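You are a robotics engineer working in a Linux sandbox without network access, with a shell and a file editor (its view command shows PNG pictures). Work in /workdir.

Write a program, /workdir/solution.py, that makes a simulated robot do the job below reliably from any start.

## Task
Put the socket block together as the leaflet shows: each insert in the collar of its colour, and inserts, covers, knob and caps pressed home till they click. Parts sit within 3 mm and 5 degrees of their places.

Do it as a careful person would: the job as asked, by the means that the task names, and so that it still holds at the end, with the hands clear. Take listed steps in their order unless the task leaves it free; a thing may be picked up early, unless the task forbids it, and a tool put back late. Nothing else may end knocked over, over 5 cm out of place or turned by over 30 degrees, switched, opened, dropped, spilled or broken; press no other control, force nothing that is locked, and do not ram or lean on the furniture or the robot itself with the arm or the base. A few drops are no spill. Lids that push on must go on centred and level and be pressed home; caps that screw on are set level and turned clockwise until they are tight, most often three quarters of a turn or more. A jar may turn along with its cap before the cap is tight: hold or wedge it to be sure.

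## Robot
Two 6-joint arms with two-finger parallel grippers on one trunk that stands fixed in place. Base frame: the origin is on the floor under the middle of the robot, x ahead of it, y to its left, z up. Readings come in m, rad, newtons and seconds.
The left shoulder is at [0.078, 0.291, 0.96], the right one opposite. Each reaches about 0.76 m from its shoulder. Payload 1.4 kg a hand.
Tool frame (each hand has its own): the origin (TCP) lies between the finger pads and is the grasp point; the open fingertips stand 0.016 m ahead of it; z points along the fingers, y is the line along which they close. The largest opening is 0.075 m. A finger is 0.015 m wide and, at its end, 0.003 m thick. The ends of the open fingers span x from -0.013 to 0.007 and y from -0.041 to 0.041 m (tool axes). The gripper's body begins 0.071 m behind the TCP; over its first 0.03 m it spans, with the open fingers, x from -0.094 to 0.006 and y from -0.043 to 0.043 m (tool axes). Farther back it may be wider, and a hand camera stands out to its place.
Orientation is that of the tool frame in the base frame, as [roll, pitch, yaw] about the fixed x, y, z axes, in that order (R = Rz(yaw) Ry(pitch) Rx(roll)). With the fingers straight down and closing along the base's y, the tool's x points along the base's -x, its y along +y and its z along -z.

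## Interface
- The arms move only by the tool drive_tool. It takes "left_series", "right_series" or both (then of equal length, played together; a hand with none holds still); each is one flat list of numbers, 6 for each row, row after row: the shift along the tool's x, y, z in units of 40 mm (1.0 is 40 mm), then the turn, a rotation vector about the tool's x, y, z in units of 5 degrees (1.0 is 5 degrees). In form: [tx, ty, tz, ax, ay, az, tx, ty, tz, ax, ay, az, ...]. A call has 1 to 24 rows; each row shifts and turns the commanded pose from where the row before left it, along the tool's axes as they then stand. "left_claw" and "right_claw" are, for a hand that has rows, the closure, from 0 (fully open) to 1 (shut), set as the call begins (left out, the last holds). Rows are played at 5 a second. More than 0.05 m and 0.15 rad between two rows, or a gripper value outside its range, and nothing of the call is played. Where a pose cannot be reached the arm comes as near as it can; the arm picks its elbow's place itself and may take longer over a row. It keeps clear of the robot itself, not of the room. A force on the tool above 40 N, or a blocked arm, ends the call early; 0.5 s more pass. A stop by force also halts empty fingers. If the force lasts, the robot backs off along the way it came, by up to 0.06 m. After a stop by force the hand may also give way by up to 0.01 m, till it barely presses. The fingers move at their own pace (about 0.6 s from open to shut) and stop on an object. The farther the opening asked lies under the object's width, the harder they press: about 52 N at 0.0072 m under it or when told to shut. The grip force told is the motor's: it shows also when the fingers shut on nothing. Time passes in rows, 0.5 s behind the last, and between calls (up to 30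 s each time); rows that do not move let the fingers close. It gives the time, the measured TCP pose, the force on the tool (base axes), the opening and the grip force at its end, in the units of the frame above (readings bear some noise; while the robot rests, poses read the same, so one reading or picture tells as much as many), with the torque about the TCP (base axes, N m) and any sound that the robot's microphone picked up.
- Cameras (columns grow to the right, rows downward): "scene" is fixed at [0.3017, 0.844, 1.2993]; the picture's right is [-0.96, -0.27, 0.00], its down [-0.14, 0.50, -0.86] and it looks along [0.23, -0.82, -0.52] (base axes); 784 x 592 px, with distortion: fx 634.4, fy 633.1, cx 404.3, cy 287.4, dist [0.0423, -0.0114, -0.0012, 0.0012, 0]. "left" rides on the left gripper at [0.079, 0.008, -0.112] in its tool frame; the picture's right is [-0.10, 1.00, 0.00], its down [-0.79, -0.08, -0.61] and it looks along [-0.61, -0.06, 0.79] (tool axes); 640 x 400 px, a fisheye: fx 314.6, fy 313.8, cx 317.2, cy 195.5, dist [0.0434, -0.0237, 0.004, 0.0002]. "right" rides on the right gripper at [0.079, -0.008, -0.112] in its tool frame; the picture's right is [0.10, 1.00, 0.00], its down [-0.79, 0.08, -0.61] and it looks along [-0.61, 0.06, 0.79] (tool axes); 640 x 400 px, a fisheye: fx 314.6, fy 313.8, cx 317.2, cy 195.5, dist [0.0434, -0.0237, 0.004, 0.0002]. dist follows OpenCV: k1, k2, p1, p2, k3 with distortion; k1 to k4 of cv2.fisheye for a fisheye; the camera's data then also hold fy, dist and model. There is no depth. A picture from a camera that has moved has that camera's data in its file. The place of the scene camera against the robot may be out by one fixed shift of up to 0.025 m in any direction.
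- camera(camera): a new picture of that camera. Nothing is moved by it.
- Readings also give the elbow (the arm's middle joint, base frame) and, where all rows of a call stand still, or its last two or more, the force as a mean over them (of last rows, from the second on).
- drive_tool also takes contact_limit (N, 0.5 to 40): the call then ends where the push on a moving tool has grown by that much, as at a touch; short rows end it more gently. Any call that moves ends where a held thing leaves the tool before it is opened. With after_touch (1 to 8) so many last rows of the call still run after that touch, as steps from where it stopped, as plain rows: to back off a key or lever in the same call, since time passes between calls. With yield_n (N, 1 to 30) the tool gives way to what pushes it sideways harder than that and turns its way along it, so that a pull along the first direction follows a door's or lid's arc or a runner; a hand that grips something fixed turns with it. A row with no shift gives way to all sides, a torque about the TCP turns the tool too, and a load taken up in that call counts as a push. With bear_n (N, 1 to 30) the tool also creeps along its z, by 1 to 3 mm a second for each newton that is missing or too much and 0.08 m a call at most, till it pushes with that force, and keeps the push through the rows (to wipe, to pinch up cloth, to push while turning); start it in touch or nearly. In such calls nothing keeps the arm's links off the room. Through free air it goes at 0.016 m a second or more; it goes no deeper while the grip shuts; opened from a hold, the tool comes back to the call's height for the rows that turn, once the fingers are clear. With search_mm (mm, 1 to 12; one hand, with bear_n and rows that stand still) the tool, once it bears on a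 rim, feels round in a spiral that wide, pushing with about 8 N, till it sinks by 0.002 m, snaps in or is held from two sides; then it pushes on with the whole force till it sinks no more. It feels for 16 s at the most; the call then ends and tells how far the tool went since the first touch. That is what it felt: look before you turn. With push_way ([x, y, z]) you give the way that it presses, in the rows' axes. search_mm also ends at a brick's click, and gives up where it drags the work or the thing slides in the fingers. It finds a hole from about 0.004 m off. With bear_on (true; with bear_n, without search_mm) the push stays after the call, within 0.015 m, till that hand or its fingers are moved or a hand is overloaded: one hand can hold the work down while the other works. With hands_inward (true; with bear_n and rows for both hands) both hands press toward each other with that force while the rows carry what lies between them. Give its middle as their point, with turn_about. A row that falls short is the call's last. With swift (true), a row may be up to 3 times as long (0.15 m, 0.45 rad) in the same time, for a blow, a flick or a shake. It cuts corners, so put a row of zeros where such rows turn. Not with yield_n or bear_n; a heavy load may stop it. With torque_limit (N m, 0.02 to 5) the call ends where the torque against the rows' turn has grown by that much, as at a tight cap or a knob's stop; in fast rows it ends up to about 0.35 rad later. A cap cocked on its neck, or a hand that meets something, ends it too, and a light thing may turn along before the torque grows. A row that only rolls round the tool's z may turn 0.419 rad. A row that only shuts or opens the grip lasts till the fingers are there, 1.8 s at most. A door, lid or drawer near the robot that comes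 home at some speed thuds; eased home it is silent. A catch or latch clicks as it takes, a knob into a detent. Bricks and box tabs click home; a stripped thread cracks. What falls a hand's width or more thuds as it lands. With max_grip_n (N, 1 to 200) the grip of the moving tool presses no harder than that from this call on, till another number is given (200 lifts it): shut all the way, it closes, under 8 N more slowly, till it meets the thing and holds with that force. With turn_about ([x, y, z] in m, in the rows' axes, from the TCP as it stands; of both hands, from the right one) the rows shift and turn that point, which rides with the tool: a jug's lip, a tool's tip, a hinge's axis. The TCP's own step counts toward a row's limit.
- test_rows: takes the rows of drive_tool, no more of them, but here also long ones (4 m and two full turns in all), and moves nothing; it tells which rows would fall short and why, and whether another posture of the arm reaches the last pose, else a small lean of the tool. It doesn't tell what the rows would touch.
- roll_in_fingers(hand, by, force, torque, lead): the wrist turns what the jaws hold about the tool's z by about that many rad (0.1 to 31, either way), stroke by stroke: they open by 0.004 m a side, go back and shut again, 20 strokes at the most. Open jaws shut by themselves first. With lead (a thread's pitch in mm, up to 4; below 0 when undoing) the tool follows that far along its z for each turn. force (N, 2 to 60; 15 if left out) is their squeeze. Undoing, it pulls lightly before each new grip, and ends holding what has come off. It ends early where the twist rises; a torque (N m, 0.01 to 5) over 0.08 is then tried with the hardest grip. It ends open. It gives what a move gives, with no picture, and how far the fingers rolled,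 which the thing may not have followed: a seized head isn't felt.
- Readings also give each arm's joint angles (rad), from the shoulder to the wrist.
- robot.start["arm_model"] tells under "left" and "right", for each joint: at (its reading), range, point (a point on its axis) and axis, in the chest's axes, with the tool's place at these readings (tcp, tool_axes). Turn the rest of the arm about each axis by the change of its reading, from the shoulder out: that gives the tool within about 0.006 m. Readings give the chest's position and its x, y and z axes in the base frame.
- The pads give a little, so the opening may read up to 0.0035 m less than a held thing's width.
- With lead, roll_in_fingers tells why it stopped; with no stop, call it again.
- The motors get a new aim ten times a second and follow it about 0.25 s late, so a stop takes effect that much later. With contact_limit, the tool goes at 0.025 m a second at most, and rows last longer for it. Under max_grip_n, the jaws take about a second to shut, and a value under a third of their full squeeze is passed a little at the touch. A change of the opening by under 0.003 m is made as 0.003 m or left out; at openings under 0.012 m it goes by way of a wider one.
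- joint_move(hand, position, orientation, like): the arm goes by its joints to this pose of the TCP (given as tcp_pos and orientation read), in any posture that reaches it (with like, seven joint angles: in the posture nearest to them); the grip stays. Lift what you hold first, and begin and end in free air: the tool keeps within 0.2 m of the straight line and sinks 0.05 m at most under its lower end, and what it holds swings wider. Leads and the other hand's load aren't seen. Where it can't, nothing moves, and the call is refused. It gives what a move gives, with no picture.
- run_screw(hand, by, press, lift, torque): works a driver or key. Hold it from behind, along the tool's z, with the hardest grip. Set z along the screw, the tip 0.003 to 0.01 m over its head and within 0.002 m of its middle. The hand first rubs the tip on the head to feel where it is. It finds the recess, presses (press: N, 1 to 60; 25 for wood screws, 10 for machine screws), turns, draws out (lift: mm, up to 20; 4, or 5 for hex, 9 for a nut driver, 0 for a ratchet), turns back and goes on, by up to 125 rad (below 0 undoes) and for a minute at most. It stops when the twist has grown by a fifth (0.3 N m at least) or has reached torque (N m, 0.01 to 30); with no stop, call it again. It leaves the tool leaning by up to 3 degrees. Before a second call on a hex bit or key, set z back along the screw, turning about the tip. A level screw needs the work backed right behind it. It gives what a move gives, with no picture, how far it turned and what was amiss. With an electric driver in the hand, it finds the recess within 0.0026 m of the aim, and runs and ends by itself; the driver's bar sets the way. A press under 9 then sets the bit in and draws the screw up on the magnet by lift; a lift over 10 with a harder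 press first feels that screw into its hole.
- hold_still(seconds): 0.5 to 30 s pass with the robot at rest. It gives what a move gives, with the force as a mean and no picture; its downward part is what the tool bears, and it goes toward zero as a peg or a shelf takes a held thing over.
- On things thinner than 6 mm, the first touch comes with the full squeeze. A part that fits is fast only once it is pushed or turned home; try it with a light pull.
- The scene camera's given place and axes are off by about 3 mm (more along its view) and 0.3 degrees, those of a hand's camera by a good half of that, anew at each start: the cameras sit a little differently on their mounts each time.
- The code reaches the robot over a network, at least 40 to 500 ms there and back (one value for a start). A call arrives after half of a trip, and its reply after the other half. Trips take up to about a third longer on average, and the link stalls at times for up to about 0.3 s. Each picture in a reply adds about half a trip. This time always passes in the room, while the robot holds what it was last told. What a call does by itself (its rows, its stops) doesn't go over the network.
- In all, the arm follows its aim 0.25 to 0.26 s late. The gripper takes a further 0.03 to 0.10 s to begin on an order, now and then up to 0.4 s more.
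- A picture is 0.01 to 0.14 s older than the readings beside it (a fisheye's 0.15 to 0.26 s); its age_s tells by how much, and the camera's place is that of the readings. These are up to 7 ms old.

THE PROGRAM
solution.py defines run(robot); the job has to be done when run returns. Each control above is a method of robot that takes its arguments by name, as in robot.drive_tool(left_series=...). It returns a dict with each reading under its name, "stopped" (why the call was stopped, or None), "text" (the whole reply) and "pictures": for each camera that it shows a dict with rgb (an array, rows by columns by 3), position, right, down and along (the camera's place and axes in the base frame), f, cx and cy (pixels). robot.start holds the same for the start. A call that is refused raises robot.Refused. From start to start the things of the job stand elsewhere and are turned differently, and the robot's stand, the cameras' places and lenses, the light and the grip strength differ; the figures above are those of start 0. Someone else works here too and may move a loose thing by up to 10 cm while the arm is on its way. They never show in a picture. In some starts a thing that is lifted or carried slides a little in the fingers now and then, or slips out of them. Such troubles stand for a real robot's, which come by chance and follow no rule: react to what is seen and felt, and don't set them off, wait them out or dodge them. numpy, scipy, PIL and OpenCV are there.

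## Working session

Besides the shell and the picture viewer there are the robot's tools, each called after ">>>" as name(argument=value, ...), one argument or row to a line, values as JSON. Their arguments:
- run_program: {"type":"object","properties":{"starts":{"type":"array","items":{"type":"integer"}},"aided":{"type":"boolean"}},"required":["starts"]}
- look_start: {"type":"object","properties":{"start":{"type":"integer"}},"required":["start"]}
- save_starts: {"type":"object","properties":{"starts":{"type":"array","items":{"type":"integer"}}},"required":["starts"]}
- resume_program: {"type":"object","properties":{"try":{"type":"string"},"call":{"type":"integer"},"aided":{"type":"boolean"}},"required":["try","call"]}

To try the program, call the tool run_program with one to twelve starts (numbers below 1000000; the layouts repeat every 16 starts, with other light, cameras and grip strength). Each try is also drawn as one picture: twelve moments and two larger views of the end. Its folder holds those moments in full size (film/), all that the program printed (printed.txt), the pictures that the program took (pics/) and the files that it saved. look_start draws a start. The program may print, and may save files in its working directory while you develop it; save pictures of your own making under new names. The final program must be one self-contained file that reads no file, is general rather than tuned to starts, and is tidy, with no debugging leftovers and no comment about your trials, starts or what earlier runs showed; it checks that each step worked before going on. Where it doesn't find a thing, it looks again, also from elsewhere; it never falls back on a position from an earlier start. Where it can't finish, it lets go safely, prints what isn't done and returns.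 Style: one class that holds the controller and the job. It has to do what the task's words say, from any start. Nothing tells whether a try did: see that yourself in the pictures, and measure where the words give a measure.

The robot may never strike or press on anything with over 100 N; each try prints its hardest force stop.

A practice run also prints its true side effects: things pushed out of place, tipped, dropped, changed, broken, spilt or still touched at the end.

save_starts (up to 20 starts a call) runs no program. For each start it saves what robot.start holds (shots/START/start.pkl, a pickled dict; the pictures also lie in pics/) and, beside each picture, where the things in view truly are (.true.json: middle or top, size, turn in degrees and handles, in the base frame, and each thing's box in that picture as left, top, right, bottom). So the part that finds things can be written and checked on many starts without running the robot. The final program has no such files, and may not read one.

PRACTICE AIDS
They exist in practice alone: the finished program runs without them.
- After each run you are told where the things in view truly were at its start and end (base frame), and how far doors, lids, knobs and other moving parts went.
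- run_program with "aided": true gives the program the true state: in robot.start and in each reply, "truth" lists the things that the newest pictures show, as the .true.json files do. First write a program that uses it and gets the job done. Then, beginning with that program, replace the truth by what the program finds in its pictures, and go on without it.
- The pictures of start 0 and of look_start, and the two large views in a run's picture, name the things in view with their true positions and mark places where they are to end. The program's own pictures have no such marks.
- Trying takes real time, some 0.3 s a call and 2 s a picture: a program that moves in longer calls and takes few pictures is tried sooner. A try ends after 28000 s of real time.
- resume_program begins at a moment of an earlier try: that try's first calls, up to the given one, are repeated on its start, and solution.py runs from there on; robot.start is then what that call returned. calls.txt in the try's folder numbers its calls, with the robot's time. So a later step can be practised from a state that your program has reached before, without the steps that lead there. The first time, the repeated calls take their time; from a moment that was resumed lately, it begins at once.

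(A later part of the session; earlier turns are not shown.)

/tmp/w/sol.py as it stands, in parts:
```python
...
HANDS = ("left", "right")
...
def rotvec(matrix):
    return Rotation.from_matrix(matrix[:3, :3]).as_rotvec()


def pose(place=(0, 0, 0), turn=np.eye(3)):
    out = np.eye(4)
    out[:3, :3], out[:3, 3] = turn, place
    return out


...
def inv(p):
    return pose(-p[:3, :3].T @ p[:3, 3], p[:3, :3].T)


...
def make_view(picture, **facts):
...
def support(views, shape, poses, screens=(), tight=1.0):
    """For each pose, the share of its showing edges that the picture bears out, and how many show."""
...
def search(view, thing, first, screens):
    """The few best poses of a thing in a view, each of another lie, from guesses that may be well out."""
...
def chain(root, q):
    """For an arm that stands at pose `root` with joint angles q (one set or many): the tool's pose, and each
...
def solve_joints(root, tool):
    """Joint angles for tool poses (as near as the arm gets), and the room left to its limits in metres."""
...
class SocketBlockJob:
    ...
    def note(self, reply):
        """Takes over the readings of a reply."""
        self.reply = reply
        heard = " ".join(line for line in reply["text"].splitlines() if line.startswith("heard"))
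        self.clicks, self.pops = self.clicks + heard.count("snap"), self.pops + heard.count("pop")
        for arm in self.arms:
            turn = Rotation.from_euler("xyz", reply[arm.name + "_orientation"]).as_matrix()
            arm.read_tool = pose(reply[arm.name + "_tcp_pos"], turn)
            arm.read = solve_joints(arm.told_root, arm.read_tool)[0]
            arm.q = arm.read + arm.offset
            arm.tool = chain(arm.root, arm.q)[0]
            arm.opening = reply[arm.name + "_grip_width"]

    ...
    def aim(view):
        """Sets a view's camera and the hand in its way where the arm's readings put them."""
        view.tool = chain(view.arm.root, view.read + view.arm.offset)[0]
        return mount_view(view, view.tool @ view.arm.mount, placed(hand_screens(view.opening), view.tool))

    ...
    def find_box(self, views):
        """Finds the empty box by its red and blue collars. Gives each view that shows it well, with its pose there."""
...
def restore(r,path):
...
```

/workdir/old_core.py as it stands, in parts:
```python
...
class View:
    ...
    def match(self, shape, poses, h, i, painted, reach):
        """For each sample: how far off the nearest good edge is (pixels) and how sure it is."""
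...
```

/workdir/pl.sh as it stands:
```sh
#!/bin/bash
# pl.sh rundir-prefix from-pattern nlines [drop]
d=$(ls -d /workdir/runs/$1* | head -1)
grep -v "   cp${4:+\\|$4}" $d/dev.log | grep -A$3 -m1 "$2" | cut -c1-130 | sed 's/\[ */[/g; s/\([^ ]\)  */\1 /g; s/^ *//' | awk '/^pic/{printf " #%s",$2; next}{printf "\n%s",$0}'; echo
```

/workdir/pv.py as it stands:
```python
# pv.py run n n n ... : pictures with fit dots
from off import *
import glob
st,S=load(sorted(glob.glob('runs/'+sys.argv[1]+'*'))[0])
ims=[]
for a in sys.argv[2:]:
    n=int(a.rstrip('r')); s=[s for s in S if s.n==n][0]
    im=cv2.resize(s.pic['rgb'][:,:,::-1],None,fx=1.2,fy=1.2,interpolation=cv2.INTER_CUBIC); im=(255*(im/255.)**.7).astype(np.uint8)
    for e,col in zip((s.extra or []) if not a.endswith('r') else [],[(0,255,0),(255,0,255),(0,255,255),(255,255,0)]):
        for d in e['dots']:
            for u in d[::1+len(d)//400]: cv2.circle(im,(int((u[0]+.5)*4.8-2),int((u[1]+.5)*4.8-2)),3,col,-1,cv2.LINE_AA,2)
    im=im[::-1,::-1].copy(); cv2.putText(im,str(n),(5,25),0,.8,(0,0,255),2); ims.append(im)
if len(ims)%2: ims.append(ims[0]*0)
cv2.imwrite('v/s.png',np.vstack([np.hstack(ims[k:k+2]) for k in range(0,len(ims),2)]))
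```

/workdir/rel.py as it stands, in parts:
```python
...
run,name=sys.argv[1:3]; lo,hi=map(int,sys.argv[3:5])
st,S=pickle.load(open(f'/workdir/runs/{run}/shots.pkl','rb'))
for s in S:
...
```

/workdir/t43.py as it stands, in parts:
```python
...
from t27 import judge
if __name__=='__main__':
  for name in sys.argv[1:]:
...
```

```bash
cd /workdir && ./pl.sh 053_start113 "PART socket insert" 400 'land\|  at \|tip' | sed '/PART switch insert/,$d' | cut -c1-150 | head -90; echo ....; ./pl.sh 053_start113 "PART timer cover" 400 'land\|  at \|tip' | cut -c1-150 | tail -62 | head -56
```

```text
PART socket insert 28
found [('socket insert', 0.0), ('switch insert', 0.65), ('timer insert', 0.43), ('frame', 0.53), ('socket cover', 0.81), ('switch 
found [('socket insert', 0.0)]
found [('socket insert', 0.27), ('switch insert', 0.65), ('timer insert', 0.49), ('frame', 0.42), ('socket cover', 0.83), ('switch #82
inspect 0.03 [16.1 10.1 1.3] tilt 176 False
truth [17.3 11.8 1.3] tilt 176 90 yaw -10
found [('socket insert', 0.26), ('switch insert', 0.64), ('timer insert', 0.46), ('frame', 0.56), ('socket cover', 0.77), ('switch #110
inspect 0.1 [-0.6 -15.8 -3.1] tilt 87 False
truth [0.7 -13.0 -3.1] tilt 87 90 yaw -2
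found [('socket insert', 0.0)]
found [('socket insert', 0.0)] #118
inspect 0.58 [0.2 -2.6 -2.7] tilt 88 True
truth [1.5 0.2 -2.7] tilt 88 90 yaw -1
plan socket insert 0.05 0.3 1.28 0.016 0.0 0
arm right width 0.046 lean 30 fitting True
see part 0.38 [6.2 -7.5 -0.9] 1.4
see part 0.65 [16.4 -10.1 -0.3] 1.4 #122
TROUBLE it was not where it had been 124 #126
inspect 0.23 [10.1 -14.7 1.4] tilt 91 False
truth [10.1 -14.3 1.4] tilt 91 90 yaw -9
found [('socket insert', 0.0)]
found [('socket insert', 0.0)] #133
inspect 0.57 [0.8 1.0 0.0] tilt 89 True
truth [0.8 1.3 0.0] tilt 89 90 yaw -1
plan socket insert 0.05 0.08 3.91 0.016 0.0 0
arm left width 0.046 lean 20 fitting False
see part 0.73 [1.3 -1.8 -1.8] 1.0 #135
truth [2.1 -0.5 -1.8] tilt 89 90 yaw -1
see part 0.66 [1.1 1.3 0.8] 0.3 #137
truth [3.2 0.8 -0.9] tilt 89 90 yaw -1
closed 45.0 46.0
see held 0.68 [-0.1 -0.1 -1.4] [-0.1 0.1 -0.1] #141
truth [2.0 2.2 0.8] tilt 88 89 yaw 0
goal stage 3.84 [517.3 17.5 772.0]
see held 0.72 [0.1 -0.0 -0.1] [-0.0 -0.0 0.0] #143
truth [1.4 0.7 1.1] tilt 91 91 yaw -1 #150
inspect 0.44 [-0.2 -1.7 -1.7] tilt 89 True
truth [2.0 -1.0 -0.6] tilt 89 90 yaw -1
plan socket insert 0.18 1.68 2.66 0.016 0.0 0
arm right width 0.046 lean 30 fitting True
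see part 0.27 [4.4 0.3 -0.7] 1.9
see part 0.56 [13.3 -5.8 9.9] 1.6 #154
TROUBLE it was not where it had been 156 #158
inspect 0.17 [10.9 -5.2 10.8] tilt 89 False
truth [12.4 -5.8 10.8] tilt 89 90 yaw 0
found [('socket insert', 0.38)] #165
inspect 0.32 [0.8 1.1 -0.0] tilt 89 True
truth [0.8 0.9 -0.0] tilt 89 90 yaw 0
found [('socket insert', 0.25), ('switch insert', 0.65), ('timer insert', 0.46), ('frame', 0.49), ('socket cover', 0.82), ('switch #192
inspect 0.11 [15.1 -9.5 -0.8] tilt 168 False
truth [15.3 -7.1 -0.8] tilt 168 90 yaw 73
found [('socket insert', 0.29), ('switch insert', 0.64), ('timer insert', 0.51), ('frame', 0.37), ('socket cover', 0.82), ('switch #220
inspect 0.44 [8.9 -1.9 18.0] tilt 89 False
truth [9.3 -0.5 18.0] tilt 89 90 yaw 1
plan socket insert 0.24 0.78 3.08 0.016 0.0 0
arm right width 0.046 lean 50 fitting True
see part 0.64 [4.2 -5.9 -1.1] 0.9 #223
truth [13.5 -6.4 17.0] tilt 90 90 yaw 0
see part 0.74 [3.7 -0.5 0.8] 0.8 #225
truth [17.2 -6.9 17.8] tilt 90 90 yaw 0
closed 45.0 46.0
see held 0.79 [0.0 -0.1 -0.1] [0.0 -0.2 -0.2] #230
truth [15.4 -7.7 18.1] tilt 90 90 yaw 0
goal stage 2.29 [451.5 -122.7 752.0]
see held 0.86 [0.0 -0.1 -0.2] [-0.0 0.0 -0.2] #233
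truth [19.9 -6.2 1.6] tilt 0 1 yaw 0 #240
inspect 0.43 [-12.3 0.9 1.3] tilt 1 False
truth [8.6 -3.6 3.6] tilt 1 0 yaw 0
plan socket insert 0.05 0.28 0.51 0.016 0.0 0
arm left width 0.046 lean 45 fitting True
see part 0.76 [-8.0 0.2 0.8] 1.3 #243
truth [1.7 -0.6 1.3] tilt 1 0 yaw -1
see part 0.74 [1.2 0.7 -0.5] 1.1 #245
truth [2.9 0.0 0.9] tilt 1 0 yaw -2
closed 45.0 46.0
see held 0.52 [-0.3 -0.3 0.1] [-0.2 -0.6 -0.1] #249
truth [3.6 0.3 2.0] tilt 1 1 yaw 0
goal seat 0.22 [610.3 59.9 788.8]
see held 0.62 [-0.1 -0.1 0.1] [-0.1 -0.1 -0.0] #251
truth [3.8 0.3 1.5] tilt 0 1 yaw -1
see box 0.84 [3.5 -4.0 1.9] [-0.3 -0.7 0.2] #251
see held 0.58 [-0.1 -0.0 0.0] [-0.0 -0.2 0.0] #253
truth [4.7 1.2 1.2] tilt 0 1 yaw -1
see box 0.86 [0.3 1.3 -0.2] [-0.3 -0.4 0.1] #253
see box 0.83 [-1.6 -2.5 -0.1] [-0.1 -0.4 -0.5] #261
see held 0.51 [0.0 0.0 -0.1] [0.0 -0.3 0.0] #261
truth [3.3 -1.0 0.9] tilt 1 1 yaw -1
seat off [0.1 1.1 14.0] [-0.3 -0.2 -0.6]
press left 18 0.22
....
see box 0.29 [1.0 -0.5 8.7] [0.1 -0.3 -0.3]
wide [-11.4 30.1 32.5] 0.33 [5.9 -0.3 6.7] [-0.7 0.0 1.3] #463
refind box 0.78 [2.6 2.0 3.4]
TROUBLE the box was not where it had been 465
goal seat 1.07 [620.9 -18.1 817.9]
see held 0.55 [-0.0 -0.0 -0.0] [-0.0 -0.1 0.1] #467
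truth [14.5 -4.8 17.5] tilt 1 1 yaw -90
see box 0.71 [3.2 -1.4 6.7] [-0.4 0.1 -0.5] #467
see held 0.6 [0.1 -0.0 -0.1] [-0.0 0.0 0.1] #469
truth [16.6 -3.0 18.3] tilt 1 1 yaw -90
see box 0.7 [2.0 1.4 0.9] [-0.2 0.0 0.1] #469
see box 0.67 [-2.7 2.6 -1.1] [-0.3 0.4 0.3] #477
see held 0.5 [0.2 0.0 -0.3] [0.1 0.1 0.0] #477
truth [14.2 -0.3 17.1] tilt 1 1 yaw -89
seat off [3.0 2.4 7.2] [0.0 0.5 -0.5]
see held 0.48 [-0.1 -0.0 0.2] [0.0 -0.0 0.0] #480
truth [16.4 -3.4 18.5] tilt 1 0 yaw -90
see box 0.67 [2.8 -2.5 1.6] [-0.1 -0.0 -0.4] #480
see box 0.7 [-1.9 0.9 -1.8] [-0.3 0.4 0.0] #488
see held 0.57 [0.2 0.0 -0.4] [0.1 0.1 0.0] #488
truth [14.6 -1.8 17.0] tilt 0 1 yaw 90
seat off [3.0 0.3 7.3] [0.1 0.2 -1.4]
TROUBLE it would not go in 489
goal stage 2.8 [451.2 -102.7 752.0]
see held 0.53 [-0.1 0.1 0.4] [0.2 0.1 0.0] #491
truth [16.2 -2.1 -2.1] tilt 0 1 yaw 0 #497
inspect 0.04 [-0.8 4.8 -7.4] tilt 156 False
truth [20.3 1.4 -0.2] tilt 156 29 yaw -70
found [('timer cover', 0.35)] #504
inspect 0.08 [5.8 0.0 -1.8] tilt 172 False
truth [175.1 359.6 -13.7] tilt 172 29 yaw -54
found [('timer cover', 0.31), ('knob', 0.55), ('cap', 0.27), ('cap', 0.0)]
TROUBLE no hand gets near enough to look 529
TROUBLE no hand gets near enough to look 529
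TROUBLE no hand gets near enough to look 529
TROUBLE no hand gets near enough to look 529
TROUBLE no hand gets near enough to look 529
TROUBLE no hand gets near enough to look 529
TROUBLE no hand gets near enough to look 529
TROUBLE no hand gets near enough to look 529
TROUBLE no hand gets near enough to look 529
TROUBLE no hand gets near enough to look 529
Traceback (most recent call last):
File "solution.py", line 1831, in run
self.put_on(part)
~~~~~~~~~~~^^^^^^
File "solution.py", line 1804, in put_on
self.advance(part)
~~~~~~~~~~~~^^^^^^
File "solution.py", line 1791, in advance
self.locate(part)
~~~~~~~~~~~^^^^^^
File "solution.py", line 1369, in locate
if last is not None and self.inspect(part, seen_from, enough):
~~~~~~~~~~~~^^^^^^^^^^^^^^^^^^^^^^^^^
File "solution.py", line 1332, in inspect
```

```bash
cd /workdir && ./pl.sh 053_start147 "PART socket cover" 400 'land\|truth\|see held' | sed '/PART timer cover/,$d' | tail -n +18| cut -c1-150 | head -130
```

```text
see box 0.69 [-0.5 1.7 -0.5] [0.0 0.1 0.2] #241 #243
see box 0.71 [1.1 -2.0 1.0] [0.0 0.3 -0.1] #243
at [2.2 2.5 -2.6] [-4.0 2.9 0.1]
at [-4.2 -1.7 -10.1] [-1.2 0.3 0.5]
see box 0.73 [-4.3 3.2 -1.5] [-0.0 -0.2 0.5] #249 #249
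seat off [-0.0 1.9 -0.1] [-1.9 0.5 0.0]
press right 21 0.56
see box 0.7 [2.8 -0.7 1.3] [-0.1 0.2 -0.3] #254
sits 0.9 [0.0 -0.1 1.6] #254
seat off [0.0 -0.1 1.6] [0.4 -0.1 -0.0]
tip [-0.3 -1.0 -2.8] 3
tip 14 [0.0 -0.6 -3.2] 3
tip 20 [-0.3 0.3 -3.4] 3
call 261 ['heard: snap', 'stopped in row 10 (right hand): the arm was blocked (hand on something outside); the commanded pose i
tip 24 [0.9 1.4 0.5] 4
PART switch cover 264 #266
inspect 0.62 [3.3 2.1 0.2] tilt 1 True
plan switch cover 0.08 0.48 2.22 0.016 0.0 0
arm left width 0.056 lean 50 fitting True
see part 0.81 [-5.8 -6.2 -1.1] 1.6 #269
see part 0.81 [0.5 2.2 0.2] 0.3 #271
closed 55.1 56.0 #276
goal seat 1.73 [631.8 43.6 811.0] #278
see box 0.41 [-2.3 -10.0 4.2] [-0.5 0.1 -0.3]
wide [110.0 59.4 364.1] 0.67 [-1.9 -11.6 3.2] [-1.3 -0.2 0.1] #278 #280
see box 0.72 [0.9 -0.8 0.8] [-1.1 -0.3 0.2] #280
at [-5.0 -6.4 6.1] [-2.7 1.7 -0.1]
at [-3.6 -4.5 -1.9] [-1.4 0.7 0.0]
at [1.3 -2.2 -7.9] [-0.8 0.3 -0.4]
see box 0.73 [-2.9 -2.0 -1.0] [-0.8 -0.2 -0.3] #288 #288
seat off [-0.1 1.3 1.3] [-0.6 0.1 0.0]
press left 21 0.69
see box 0.67 [0.1 -2.6 2.1] [-0.7 -0.3 0.4] #293
sits 0.55 [-0.1 -0.0 0.9] #293
seat off [-0.1 -0.0 0.9] [0.4 0.2 0.0]
tip [-1.2 -6.4 -8.2] 4
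tip 14 [-1.1 -8.7 -9.0] 4
tip 20 [-1.4 -9.0 -9.2] 4
tip 24 [-1.3 -9.2 -8.8] 4
call 301 ['stopped in row 10 (left hand): the arm was blocked (hand on something outside); the commanded pose is now the ']
tip 28 [3.0 -13.4 -8.3] 4
TROUBLE it did not click 304
see box 0.51 [-6.9 7.2 -2.6] [0.2 -0.6 -0.0]
wide [177.3 177.7 306.9] 0.7 [-3.1 6.1 -2.9] [0.3 -4.2 -0.1] #306
sits 0.68 [-0.0 0.1 1.1] #306
seat off [-0.0 0.1 1.1] [0.4 0.2 -0.0]
press left 19 0.56
see box 0.73 [2.4 -4.7 0.3] [-0.7 -1.0 -0.0] #308
sits 0.56 [-0.0 0.1 1.0] #308
seat off [-0.0 0.1 1.0] [0.5 -0.0 -0.0]
tip [0.7 -8.2 -3.3] 4
tip 14 [0.4 -8.8 -4.1] 4
tip 20 [1.0 -10.5 -4.0] 4
tip 24 [0.6 -11.8 -4.7] 4
tip 28 [0.3 -9.7 -4.4] 4
call 317 ['stopped in row 9 (left hand): the arm was blocked (hand on something outside); the commanded pose is now the m']
tip 32 [8.7 -6.0 -0.4] 4
TROUBLE it did not click 320
see box 0.42 [3.4 5.5 3.5] [0.2 0.1 -0.4]
wide [112.7 154.2 389.2] 0.73 [-0.6 4.7 -0.1] [-0.5 5.0 0.1] #322
sits 0.7 [-0.0 -0.0 1.0] #322
seat off [-0.0 -0.0 1.0] [0.6 0.3 0.0]
plan switch cover 2.03 2.03 3.82 0.016 0.0 0
arm left width 0.056 lean 44 fitting True
see part 0.68 [3.4 -3.8 1.1] 1.1 #324
see part 0.75 [1.2 3.6 0.9] 0.3 #326
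closed 55.1 56.0 #334
goal seat 1.8 [626.9 33.8 812.1] #336
see box 0.7 [3.4 -1.3 0.2] [-0.1 -0.3 0.0] #336 #338
see box 0.72 [-0.1 0.3 1.4] [-0.3 -0.7 -0.0] #338
at [-7.1 -8.8 2.2] [-3.5 2.2 -0.1]
at [-3.8 -6.6 -1.6] [-1.9 1.1 -0.1]
call 345 ['heard: pop']
at [1.7 -2.9 -8.7] [-0.9 0.1 -0.5]
see box 0.67 [-4.7 -3.5 -2.1] [0.0 -1.0 0.2] #346 #346
seat off [-0.8 2.6 1.7] [-1.5 0.0 -0.7]
call 347 ['heard: snap']
press left 20 0.67
see box 0.68 [0.9 0.7 -0.7] [-0.0 -0.0 -0.3] #351
sits 0.64 [0.1 -0.1 1.7] #351
seat off [0.1 -0.1 1.7] [0.1 -0.0 0.0]
tip [3.3 -4.6 -3.6] 5
tip 14 [1.4 -6.4 -3.7] 5
MEND switch cover 5 1
press left 21 0.79
see box 0.4 [-4.4 -0.6 0.2] [0.2 -0.0 2.0]
wide [89.9 88.9 313.6] 0.65 [0.7 -1.0 3.0] [-0.2 -5.4 -0.2] #360
tip [1.5 -1.5 -4.7] 5
tip 14 [2.7 -3.5 -5.2] 5
tip 20 [0.9 -5.3 -5.4] 5
tip 24 [0.8 -6.6 -5.6] 5
tip 28 [1.1 -7.2 -5.8] 5
call 369 ['stopped in row 9 (left hand): the arm was blocked (hand on something outside); the commanded pose is now the m']
tip 32 [7.1 -9.6 -5.9] 5
MEND socket cover 5 1
press right 19 0.89
see box 0.34 [-1.7 2.9 4.7] [-0.2 -0.2 -0.9]
wide [34.3 73.1 346.2] 0.69 [5.1 14.4 -4.6] [1.5 0.2 0.2] #375
tip [-1.4 0.7 -4.0] 5
tip 14 [-1.6 -0.8 -3.8] 5
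tip 20 [-0.7 -0.6 -3.9] 5
tip 24 [-1.5 2.1 -4.4] 5
call 383 ['stopped in row 9 (right hand): the arm was blocked (hand on something outside); the commanded pose is now the ']
tip 28 [-0.5 2.6 -3.2] 5
MEND timer insert 5 1
press right 19 0.53
see box 0.36 [1.9 0.2 -0.5] [0.7 0.3 -0.8]
wide [61.9 90.2 412.6] 0.69 [-0.7 0.1 -0.2] [0.0 4.8 0.5] #388
tip [0.5 -1.8 -4.9] 5
tip 14 [-1.4 -1.4 -4.0] 5
tip 20 [0.5 -0.2 -4.8] 5
tip 24 [1.4 1.8 -4.7] 5
call 396 ['stopped in row 9 (right hand): the arm was blocked (hand on something outside); the commanded pose is now the ']
tip 28 [2.0 3.0 -1.5] 5
```

```bash
cd /workdir && python3 - <<'EOF'
import glob,re,collections
S=collections.defaultdict(collections.Counter)
for f in sorted(glob.glob('runs/03[2-9]*/dev.log')+glob.glob('runs/0[45]*/dev.log')):
    part=None; cur=None
    def flush():
        global cur
        if cur and cur['f'] is not None:
            key=(cur['part'].split()[-1], min(cur['lean']//10*10,60) if cur['lean']<40 else cur['lean'])
            S[key][(cur['f'],'' if cur['ok'] else 'X')+(('b',) if cur['b'] else ())]+=1
        cur=None
    for l in open(f):
        if l.startswith('PART'): flush(); part=' '.join(l.split()[1:-1])
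        if l.startswith('MEND'): flush(); part='mend x'
        m=re.match(r'\s+press (\w+) (\d+)',l)
        if m: flush(); cur=dict(part=part,lean=10+5*(int(m[2])%11),f=None,ok=False,b=False,c0=None)
        if cur and 'blocked' in l: cur['b']=True
        m=re.match(r'\s+tip (\d+ )?\[.*\] (\d+)',l)
        if m and cur:
            if m[1] is None: cur['c0']=int(m[2])
            else: cur['f']=int(m[1]); cur['ok']=int(m[2])>cur['c0'] or (cur['f']==14)
    flush()
for k in sorted(S): print(k,' '.join(f"{''.join(map(str,a))}:{n}" for a,n in sorted(S[k].items())))
EOF
head -12 runs/053_start113/dev.log | cut -c1-330
```

```text
('cap', 10) 14:10 20:1
('cap', 20) 14:23
('cap', 30) 14:20 20:1
('cap', 40) 14:6
('cap', 45) 14:16
('cap', 50) 14:12
('cap', 55) 14:11
('cover', 10) 24:10 28:1
('cover', 20) 14:1 24:16 28:5
('cover', 30) 14:2 20:1 24:26 28:16
('cover', 40) 14:1 20:2 24:12 28:2
('cover', 45) 14:2 20:1 24:16 28:1
('cover', 50) 14:1 20:9 24:8 28Xb:1 32Xb:1
('cover', 55) 14:1 20:13 24:9 28Xb:1
('cover', 60) 14:1 20:5 24b:7 28Xb:2
('insert', 10) 20:2 24:10
('insert', 20) 20:5 24:17
('insert', 30) 20:8 24:35 28:12
('insert', 40) 20:3 24:15 28:3
('insert', 45) 20:3 24:22
('insert', 50) 20:26 24:5
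('insert', 55) 20:18 24:3
('insert', 60) 20:3
('knob', 10) 20:3
('knob', 30) 20:16
('knob', 40) 20:5 24:2
('knob', 45) 20:4 24:1
('knob', 50) 20:6
('knob', 55) 20:11
('knob', 60) 20:1
('x', 20) 24:2 32Xb:1 36Xb:2
('x', 30) 20:1 24:1 28:1 32Xb:4
('x', 40) 24:2 32Xb:2
('x', 45) 24:3 28Xb:2 32Xb:2
('x', 50) 28Xb:3
('x', 55) 20:1
('x', 60) 20:1 32Xb:1
sightings ['l', 'l', 'l', 'l', 'l', 'l', 'r', 'r', 'r', 'r']
found [('socket insert', 0.0), ('switch insert', 0.62), ('timer insert', 0.36), ('frame', 0.7), ('socket cover', 0.79), ('switch cover', 0.74), ('timer cover', 0.31), ('knob', 0.55), ('cap', 0.26), ('cap', 0.25)]
   cp 28 t 42.6 cpu 175
PART socket insert 28
found [('socket insert', 0.0), ('switch insert', 0.65), ('timer insert', 0.43), ('frame', 0.53), ('socket cover', 0.81), ('switch cover', 0.49), ('timer cover', 0.46), ('knob', 0.35), ('cap', 0.0), ('cap', 0.0)]
found [('socket insert', 0.0)]
found [('socket insert', 0.27), ('switch insert', 0.65), ('timer insert', 0.49), ('frame', 0.42), ('socket cover', 0.83), ('switch cover', 0.51), ('timer cover', 0.28), ('knob', 0.33), ('cap', 0.4), ('cap', 0.0)]
   pic 82
   inspect 0.03 [16.1 10.1  1.3] tilt 176 False
      truth [17.3 11.8  1.3] tilt 176 90 yaw -10
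found [('socket insert', 0.26), ('switch insert', 0.64), ('timer insert', 0.46), ('frame', 0.56), ('socket cover', 0.77), ('switch cover', 0.47), ('timer cover', 0.31), ('knob', 0.55), ('cap', 0.28), ('cap', 0.27)]
   pic 110
```

```bash
cd /workdir && sed -n 1,73p src/p1b_parts.py | grep -A12 "def cover\|def switch_cover"; python3 - <<'EOF'
import glob,re
for f in sorted(glob.glob('runs/03[2-9]*/dev.log')+glob.glob('runs/0[45]*/dev.log')):
    t=open(f).read()
    m=re.search(r'PART switch cover.*?(?=PART |END|\Z)',t,re.S)
    if not m: continue
    for blk in re.split(r'(?=   press )',m.group(0))[1:]:
        k=int(blk.split()[2]); lean=10+5*(k%11)
        if lean<50: continue
        s=re.search(r'sits (\S+) \[(.*)\]',blk); tips=re.findall(r'tip (\d+ )?\[(.*)\] (\d+)',blk)
        if not tips: continue
        print(f.split('/')[1],blk.split()[1][0],lean,'sits',s and s[2].split()[-1],'|',' '.join(tips[0][1].split()),'|',tips[-1][0],' '.join(tips[max(1,len(tips)-2)][1].split()),'OK' if tips[-1][2]>tips[0][2] else 'no')
EOF
python3 pv.py 053_start147 293r 306r 308r 322r
```

```text
def cover_base(height, crown=None):
    """A cover's rounded lower part, with the recess for an insert's head in its underside."""
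    return block(bevelled(56, 56, 0, height, corner=2.6), WHITE, crown=crown) + mark(oblong(38.6, 30.6, 0), -EZ, DARK)


def switch_cover_pieces():
    return cover_base(8) + block(bevelled(56, 56, 8, 16, 0, 1.5), WHITE, None) + mark(oblong(14, 4, 16), EZ, RED)


def socket_cover_pieces(height=20.5, floor=10.4):
    out = [p for p in cover_base(height, EZ) if p[0] != "solid"] + solid(*bevelled(56, 56, 0, floor, corner=2.6))
    for length, width, x, y in [(54, 8.5, 0, -23.7), (54, 8.5, 0, 23.7), (8.5, 54, -23.7, 0), (8.5, 54, 23.7, 0)]:
        out += solid(oblong(length, width, floor, x, y), oblong(length, width, height, x, y))
    out += mark(circle(38.5, height), EZ, PLAIN)
    return out + [p for x in (-9.5, 9.5) for p in mark(circle(4.5, floor, x, sides=8), EZ, DARK)]


def timer_cover_pieces(height=14.1):
032_start11 r 55 sits 1.3 | 0.1 -0.5 -1.0 | 24  0.2 2.0 -1.7 OK
032_start3 l 60 sits 1.2 | -1.0 -2.8 -7.2 | 20  -1.4 -4.3 -7.5 OK
037_start51 l 55 sits 1.0 | -0.7 0.5 -4.9 | 20  -1.7 -2.6 -6.5 OK
037_start59 r 55 sits 1.2 | 0.8 -2.0 -3.3 | 24  -0.8 0.6 -3.2 OK
040_start67 l 55 sits 1.1 | 1.0 -3.9 -5.5 | 20  -1.4 -4.4 -6.7 OK
042_start91 r 55 sits 1.5 | 0.9 -2.6 -3.3 | 24  0.4 -1.1 -3.7 OK
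052_start107 r 60 sits 1.3 | 0.2 -0.6 -3.2 | 20  -0.0 -1.6 -3.8 OK
052_start115 l 55 sits 1.1 | 1.3 -0.1 -7.2 | 28  0.5 -7.8 -8.5 no
052_start115 l 50 sits 1.0 | 2.3 -3.3 -3.7 | 28  1.6 -6.5 -5.2 no
052_start115 l 60 sits 2.4 | 0.7 -2.2 -3.6 | 20  -1.0 -3.7 -4.0 OK
052_start123 r 55 sits 1.2 | 1.8 -3.2 -3.4 | 20  0.9 2.1 -3.8 OK
052_start131 l 60 sits 1.4 | 0.0 -1.2 -5.5 | 14  0.3 -2.1 -5.0 no
052_start139 r 55 sits 1.4 | -0.7 -2.9 -3.3 | 20  2.4 -1.7 -3.9 OK
052_start155 l 60 sits 1.2 | 0.1 -1.4 -3.6 | 20  -0.2 -2.5 -4.4 OK
053_start147 l 60 sits 0.9 | -1.2 -6.4 -8.2 | 28  -1.3 -9.2 -8.8 no
053_start147 l 50 sits 1.0 | 0.7 -8.2 -3.3 | 32  0.3 -9.7 -4.4 no
053_start147 l 55 sits 1.7 | 3.3 -4.6 -3.6 | 14  1.4 -6.4 -3.7 no
053_start163 l 50 sits 1.2 | -0.8 -0.3 -4.4 | 20  -3.6 -2.4 -4.1 OK
053_start171 r 55 sits 1.6 | -0.4 -0.3 -4.3 | 24  0.5 1.1 -3.8 OK
053_start187 r 55 sits 1.6 | 1.1 -1.3 -3.7 | 20  0.5 0.5 -3.7 OK
053_start203 l 60 sits 1.0 | -1.2 -0.6 -4.1 | 28  -1.5 2.7 -5.1 no
053_start203 l 60 sits 1.4 | 0.6 -1.9 -3.5 | 24  0.5 0.3 -3.2 OK
```

View /workdir/v/s.png

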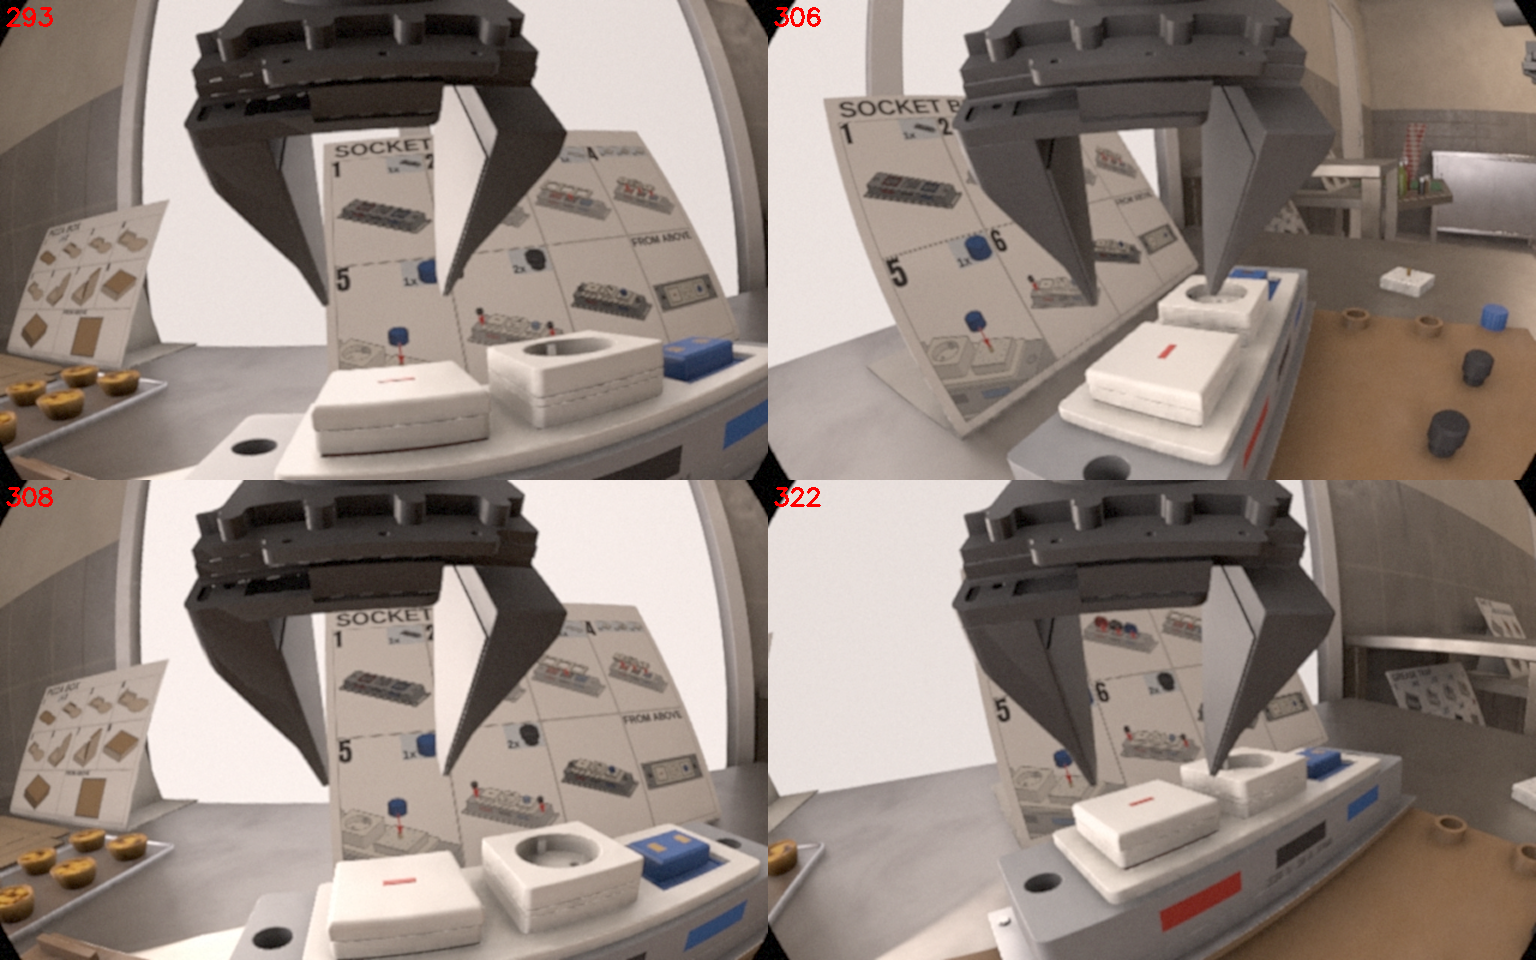

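```bash
cd /workdir && cat rep.py | head -30; ls runs/053_start147/cp_2* runs/053_start113/cp_* | xargs -n1 basename | tr '\n' ' '; cp solution.py /tmp/w/sol.py; cd /tmp/w && cat > cal.py <<'EOF'
import sol,sys,glob,json
from sol import *
sol.log=lambda *a: None
HAND=HANDS
def load(run):
    st,sh=pickle.load(open(f'/workdir/runs/{run}/shots.pkl','rb'))
    cp=sorted(glob.glob(f'/workdir/runs/{run}/cp_*.pkl'),key=lambda f:int(f.split('_')[-1][:-4]))[0]
    J=restore(Record(start=st),cp); return J,sh
def view(J,s):
    arm=J.arms[HANDS.index(s['hand'])]; h=s['hand']; p=dict(s['pic']); p['rgb']=cv2.imdecode(p['rgb'],1); r=s['read']
    T=pose(r[h+'_tcp_pos'],Rotation.from_euler('xyz',r[h+'_orientation']).as_matrix())
    return J.aim(make_view(p,arm=arm,read=solve_joints(arm.told_root,T)[0],opening=r[h+'_grip_width'],n=s['n'],truth=s['truth']))
if __name__=='__main__':
    J,sh=load(sys.argv[1])
    for a in J.arms: print(a.name,'offset',np.degrees(a.offset),'root',(a.root-a.told_root)[:3,3]*1000,np.degrees(rotvec(a.root)),'mount',a.mount[:3,3]*1000)
    box=J.box.pose; print('box',box[:3,3]*1000,np.degrees(rotvec(box)))
    saved=[(a.offset,a.root) for a in J.arms]
    for a in J.arms: a.offset,a.root=np.zeros(6),a.told_root
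    V=[view(J,s) for s in sh[:12]]; S=J.find_box(V)
    for v,seen in S:
        a=v.arm; o,r=saved[HANDS.index(a.name)]
        now=chain(r,v.read+o)[0]@inv(v.tool)@seen
        print(v.n,a.name,'score',support([v],J.box.shape,seen)[:,0] if 0 else [round(float(x[0]),2) for x in support([v],J.box.shape,seen)],'raw',(seen-box)[:3,3]*1000,np.degrees(rotvec(seen@inv(box))),'cal',(now-box)[:3,3]*1000,np.degrees(rotvec(now@inv(box))))
EOF
python3 cal.py 053_start113
```

```text
"""Replays of full runs: job from a checkpoint, views of recorded pictures."""
from off import *
import re
TN={'frame':'cover frame','knob':'timer knob','cap':'blanking cap'}
_d=open('/workdir/src/dev_base.py').read(); exec(_d[_d.index('def restore'):_d.index('RESUME=None')])
class Run:
    def __init__(s,name):
        s.dir=sorted(glob.glob(f'/workdir/runs/{name}'))[0]; s.name=name; s.st,S=load(s.dir); s.S={x.n:x for x in S}
        s.cps=sorted(int(f.split('_')[-1][:-4]) for f in glob.glob(s.dir+'/cp_*.pkl')); s.log=open(s.dir+'/dev.log').read().split('\n')
    def job(s,n):
        return restore(Record(start={}),f'{s.dir}/cp_{max(c for c in s.cps if c<n or c==s.cps[0])}.pkl')
    def view(s,J,n):
        x=s.S[n]; arm=J.arms[HANDS.index(x.hand)]; v=J.aim(make_view(x.pic,arm=arm,read=x.q,opening=x.opening,truth=x.truth,n=n)); arm.tool=v.tool; arm.opening=x.opening
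        return v
    def events(s):
        """(kind, part name, pic number, recorded pose, line)"""
        count={}; kind=None; part=None; out=[]
        for i,l in enumerate(s.log):
            t=l.strip()
            if t.startswith('PART'): part=t[5:].rsplit(' ',1)[0]
            if t.startswith('closed'): out.append(('closed',part,0,None,t))
            for k in ('see held','see box','see part','sits'):
                if t.startswith(k): kind,line=k,(s.log[i-1].strip()+' ' if 'wide held' in s.log[i-1] else '')+t
            if t.startswith('pic '):
                n=int(t[4:]); c=count[n]=count.get(n,-1)+1
                if s.log[i+1].strip().startswith('inspect'): kind,line='inspect',s.log[i+1].strip()
                out.append((kind,part,n,s.S[n].extra[c]['poses'][0],line))
        return out
def tilt(p): return np.degrees(np.arccos(np.clip(p[2,2],-1,1)))
def true_of(v,part,p):
cp_124.pkl cp_141.pkl cp_148.pkl cp_156.pkl cp_230.pkl cp_238.pkl cp_249.pkl cp_264.pkl cp_275.pkl cp_28.pkl cp_286.pkl cp_301.pkl cp_312.pkl cp_323.pkl cp_327.pkl cp_342.pkl cp_352.pkl cp_363.pkl cp_373.pkl cp_375.pkl cp_385.pkl cp_398.pkl cp_409.pkl cp_420.pkl cp_435.pkl cp_446.pkl cp_457.pkl cp_461.pkl cp_465.pkl cp_489.pkl cp_495.pkl cp_529.pkl cp_206.pkl cp_209.pkl cp_221.pkl cp_228.pkl cp_239.pkl cp_252.pkl cp_264.pkl cp_276.pkl cp_28.pkl cp_291.pkl left offset [ 0.0  0.5 -0.0  0.7 -1.0  2.7] root [ 4.0  3.3 -4.8] [ 0.0 -1.0  0.0] mount [  78.1    7.3 -112.6]
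right offset [ 0.3 -4.3 -0.0  1.2  1.8  1.6] root [  6.3  -7.6 -27.3] [ 0.1 -1.3  0.0] mount [  78.9   -7.9 -113.7]
box [610.0  60.0 751.8] [ -0.4   0.4 -89.0]
5 left score [0.8, 692.5] raw [0.8 7.0 5.1] [-0.8 -0.6  2.9] cal [ 0.2 -0.3 -0.0] [ 0.0 -0.3  0.1]
7 left score [0.83, 800.0] raw [-2.0  4.0  2.3] [-0.9 -0.0  2.8] cal [-0.1 -0.6 -0.6] [-0.2  0.1  0.0]
9 left score [0.79, 881.0] raw [5.4 5.9 0.5] [0.3 0.2 2.8] cal [ 0.1 -0.7  1.4] [-0.1 -0.0  0.1]
11 left score [0.69, 745.0] raw [ 8.4  8.2 -6.6] [1.0 1.0 2.3] cal [-0.4 -0.7  1.8] [-0.1  0.1 -0.2]
13 left score [0.79, 217.5] raw [11.4 15.2  0.8] [ 1.6 -0.7  2.5] cal [-0.6  2.5 -0.9] [ 0.7  0.1 -0.0]
15 left score [0.83, 637.0] raw [11.6 13.5  1.0] [ 0.3 -0.3  2.9] cal [ 0.4  0.6 -0.7] [ 0.0 -0.2  0.1]
18 right score [0.55, 797.5] raw [ -3.3  39.7 -31.4] [-5.0  1.3  0.4] cal [ 2.9 44.3 -8.1] [-1.1 -0.6 -0.5]
20 right score [0.51, 842.0] raw [-10.6  38.2 -23.5] [-4.2  2.9  0.5] cal [-5.2 44.4  2.8] [-0.4  0.7 -0.2]
22 right score [0.68, 700.5] raw [-17.8 -11.8 -28.3] [-2.3  3.8  0.9] cal [-0.1 -5.8  4.1] [0.3 0.0 0.1]
28 right score [0.7, 943.0] raw [-22.3  -7.9 -43.2] [-1.4  4.5  1.3] cal [  0.5  -2.2 -11.6] [0.8 0.0 0.5]
```

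```bash
cd /tmp/w && cat > cal2.py <<'EOF'
from cal import *
import os
rows=[]
for d in sorted(glob.glob('/workdir/runs/03[2-9]*')+glob.glob('/workdir/runs/0[45]*')):
    if not os.path.exists(d+'/dev.log'): continue
    t=open(d+'/dev.log').read()
    if not t.startswith('sightings'): continue
    cp=sorted(glob.glob(d+'/cp_*.pkl'),key=lambda f:int(f.split('_')[-1][:-4]))[0]
    S=pickle.load(open(cp,'rb')); first=t.split('\n')[0]
    for a in S['arms']:
        rows.append((d.split('/')[-1],a['name'][0],first.count("'"+a['name'][0]+"'"),np.degrees(a['offset']),(a['root']-a['told_root'])[:3,3]*1000,np.degrees(rotvec(a['root']))))
O=np.array([np.r_[r[3],r[4],r[5]] for r in rows]); print(len(rows),'mean',O.mean(0),'sd',O.std(0))
print('counts',Counter(r[2] for r in rows))
z=np.abs(O-np.median(O,0))/(1.48*np.median(np.abs(O-np.median(O,0)),0)+1e-3)
for k in np.argsort(-z[:,[1,3,4,5,6,7,8]].max(1))[:12]: print(*rows[k])
print(' '.join(sorted({r[0] for r in rows},key=lambda s:s)[-3:]), len({r[0].split('start')[1] for r in rows}))
EOF
python3 cal2.py; python3 - <<'EOF'
import pickle
st,sh=pickle.load(open('/workdir/runs/053_start113/shots.pkl','rb'))
print([t for t in sh[0]['truth'] if t['name']=='wall box'])
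EOF
cd /workdir; python3 pv.py 053_start113 18r 20r 22r 28r
```

```text
132 mean [ 0.0  0.3  0.0  0.4  0.1 -0.7  1.8 -0.6 -5.6 -0.1 -1.2  0.0] sd [0.3 0.6 0.4 2.3 1.0 2.3 9.8 3.6 4.8 0.2 0.2 0.0]
counts Counter({5: 87, 6: 25, 4: 12, 3: 5, 2: 3})
053_start113 r 4 [ 0.3 -4.3 -0.0  1.2  1.8  1.6] [  6.3  -7.6 -27.3] [ 0.1 -1.3  0.0]
052_start131 l 4 [-0.0 -0.5 -0.3  4.8 -0.3  2.5] [ 18.0  -5.8 -18.5] [-1.0 -1.2 -0.0]
053_start171 l 5 [-0.4 -0.5 -0.3  0.4 -0.2 -1.9] [  1.0   1.3 -18.2] [-0.1 -1.5 -0.0]
053_start163 l 5 [ 0.1  1.6  0.1  1.6 -0.8  2.5] [ 5.1 -0.8  1.2] [-0.1 -1.3  0.0]
042_start88 r 5 [-0.4  0.7  0.1 -0.2  2.8 -0.5] [ 2.1 -4.0 -1.2] [-0.0 -1.1 -0.0]
053_start109 l 5 [-0.1 -0.8 -0.0  0.0  1.6 -2.0] [ -1.0  -5.2 -16.9] [ 0.1 -1.7 -0.0]
052_start139 l 5 [-0.8 -0.4 -0.3  1.0 -0.2 -2.2] [  3.9   2.1 -16.9] [-0.4 -1.7 -0.1]
037_start56 r 5 [-0.2  0.5 -0.0  0.2  2.6  0.0] [ 2.5 -5.2 -3.8] [ 0.0 -1.1 -0.0]
040_start67 l 5 [-0.7 -0.1  0.1  2.5 -0.2  0.8] [  9.2   1.6 -16.3] [ 0.2 -1.3 -0.1]
040_start63 r 3 [ 0.1  0.4  0.6  3.7 -2.0 -4.6] [13.3 10.3 -4.3] [-0.1 -1.0  0.0]
037_start55 r 5 [ 0.4  0.1  0.2 -1.1 -2.2  2.5] [-5.5  2.6 -3.4] [-0.2 -1.1  0.0]
042_start93 r 5 [-0.1 -0.1 -0.3 -5.0  0.4 -2.7] [-20.2  -1.0  -5.1] [-0.0 -0.8 -0.0]
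053_start171 053_start187 053_start203 66
[{'name': 'wall box', 'centre': [0.611, 0.056, 0.777], 'size': [0.32, 0.104, 0.051], 'yaw': -89.0, 'tilt': 0, 'foot_top_z': [0.752, 0.803]}]
```

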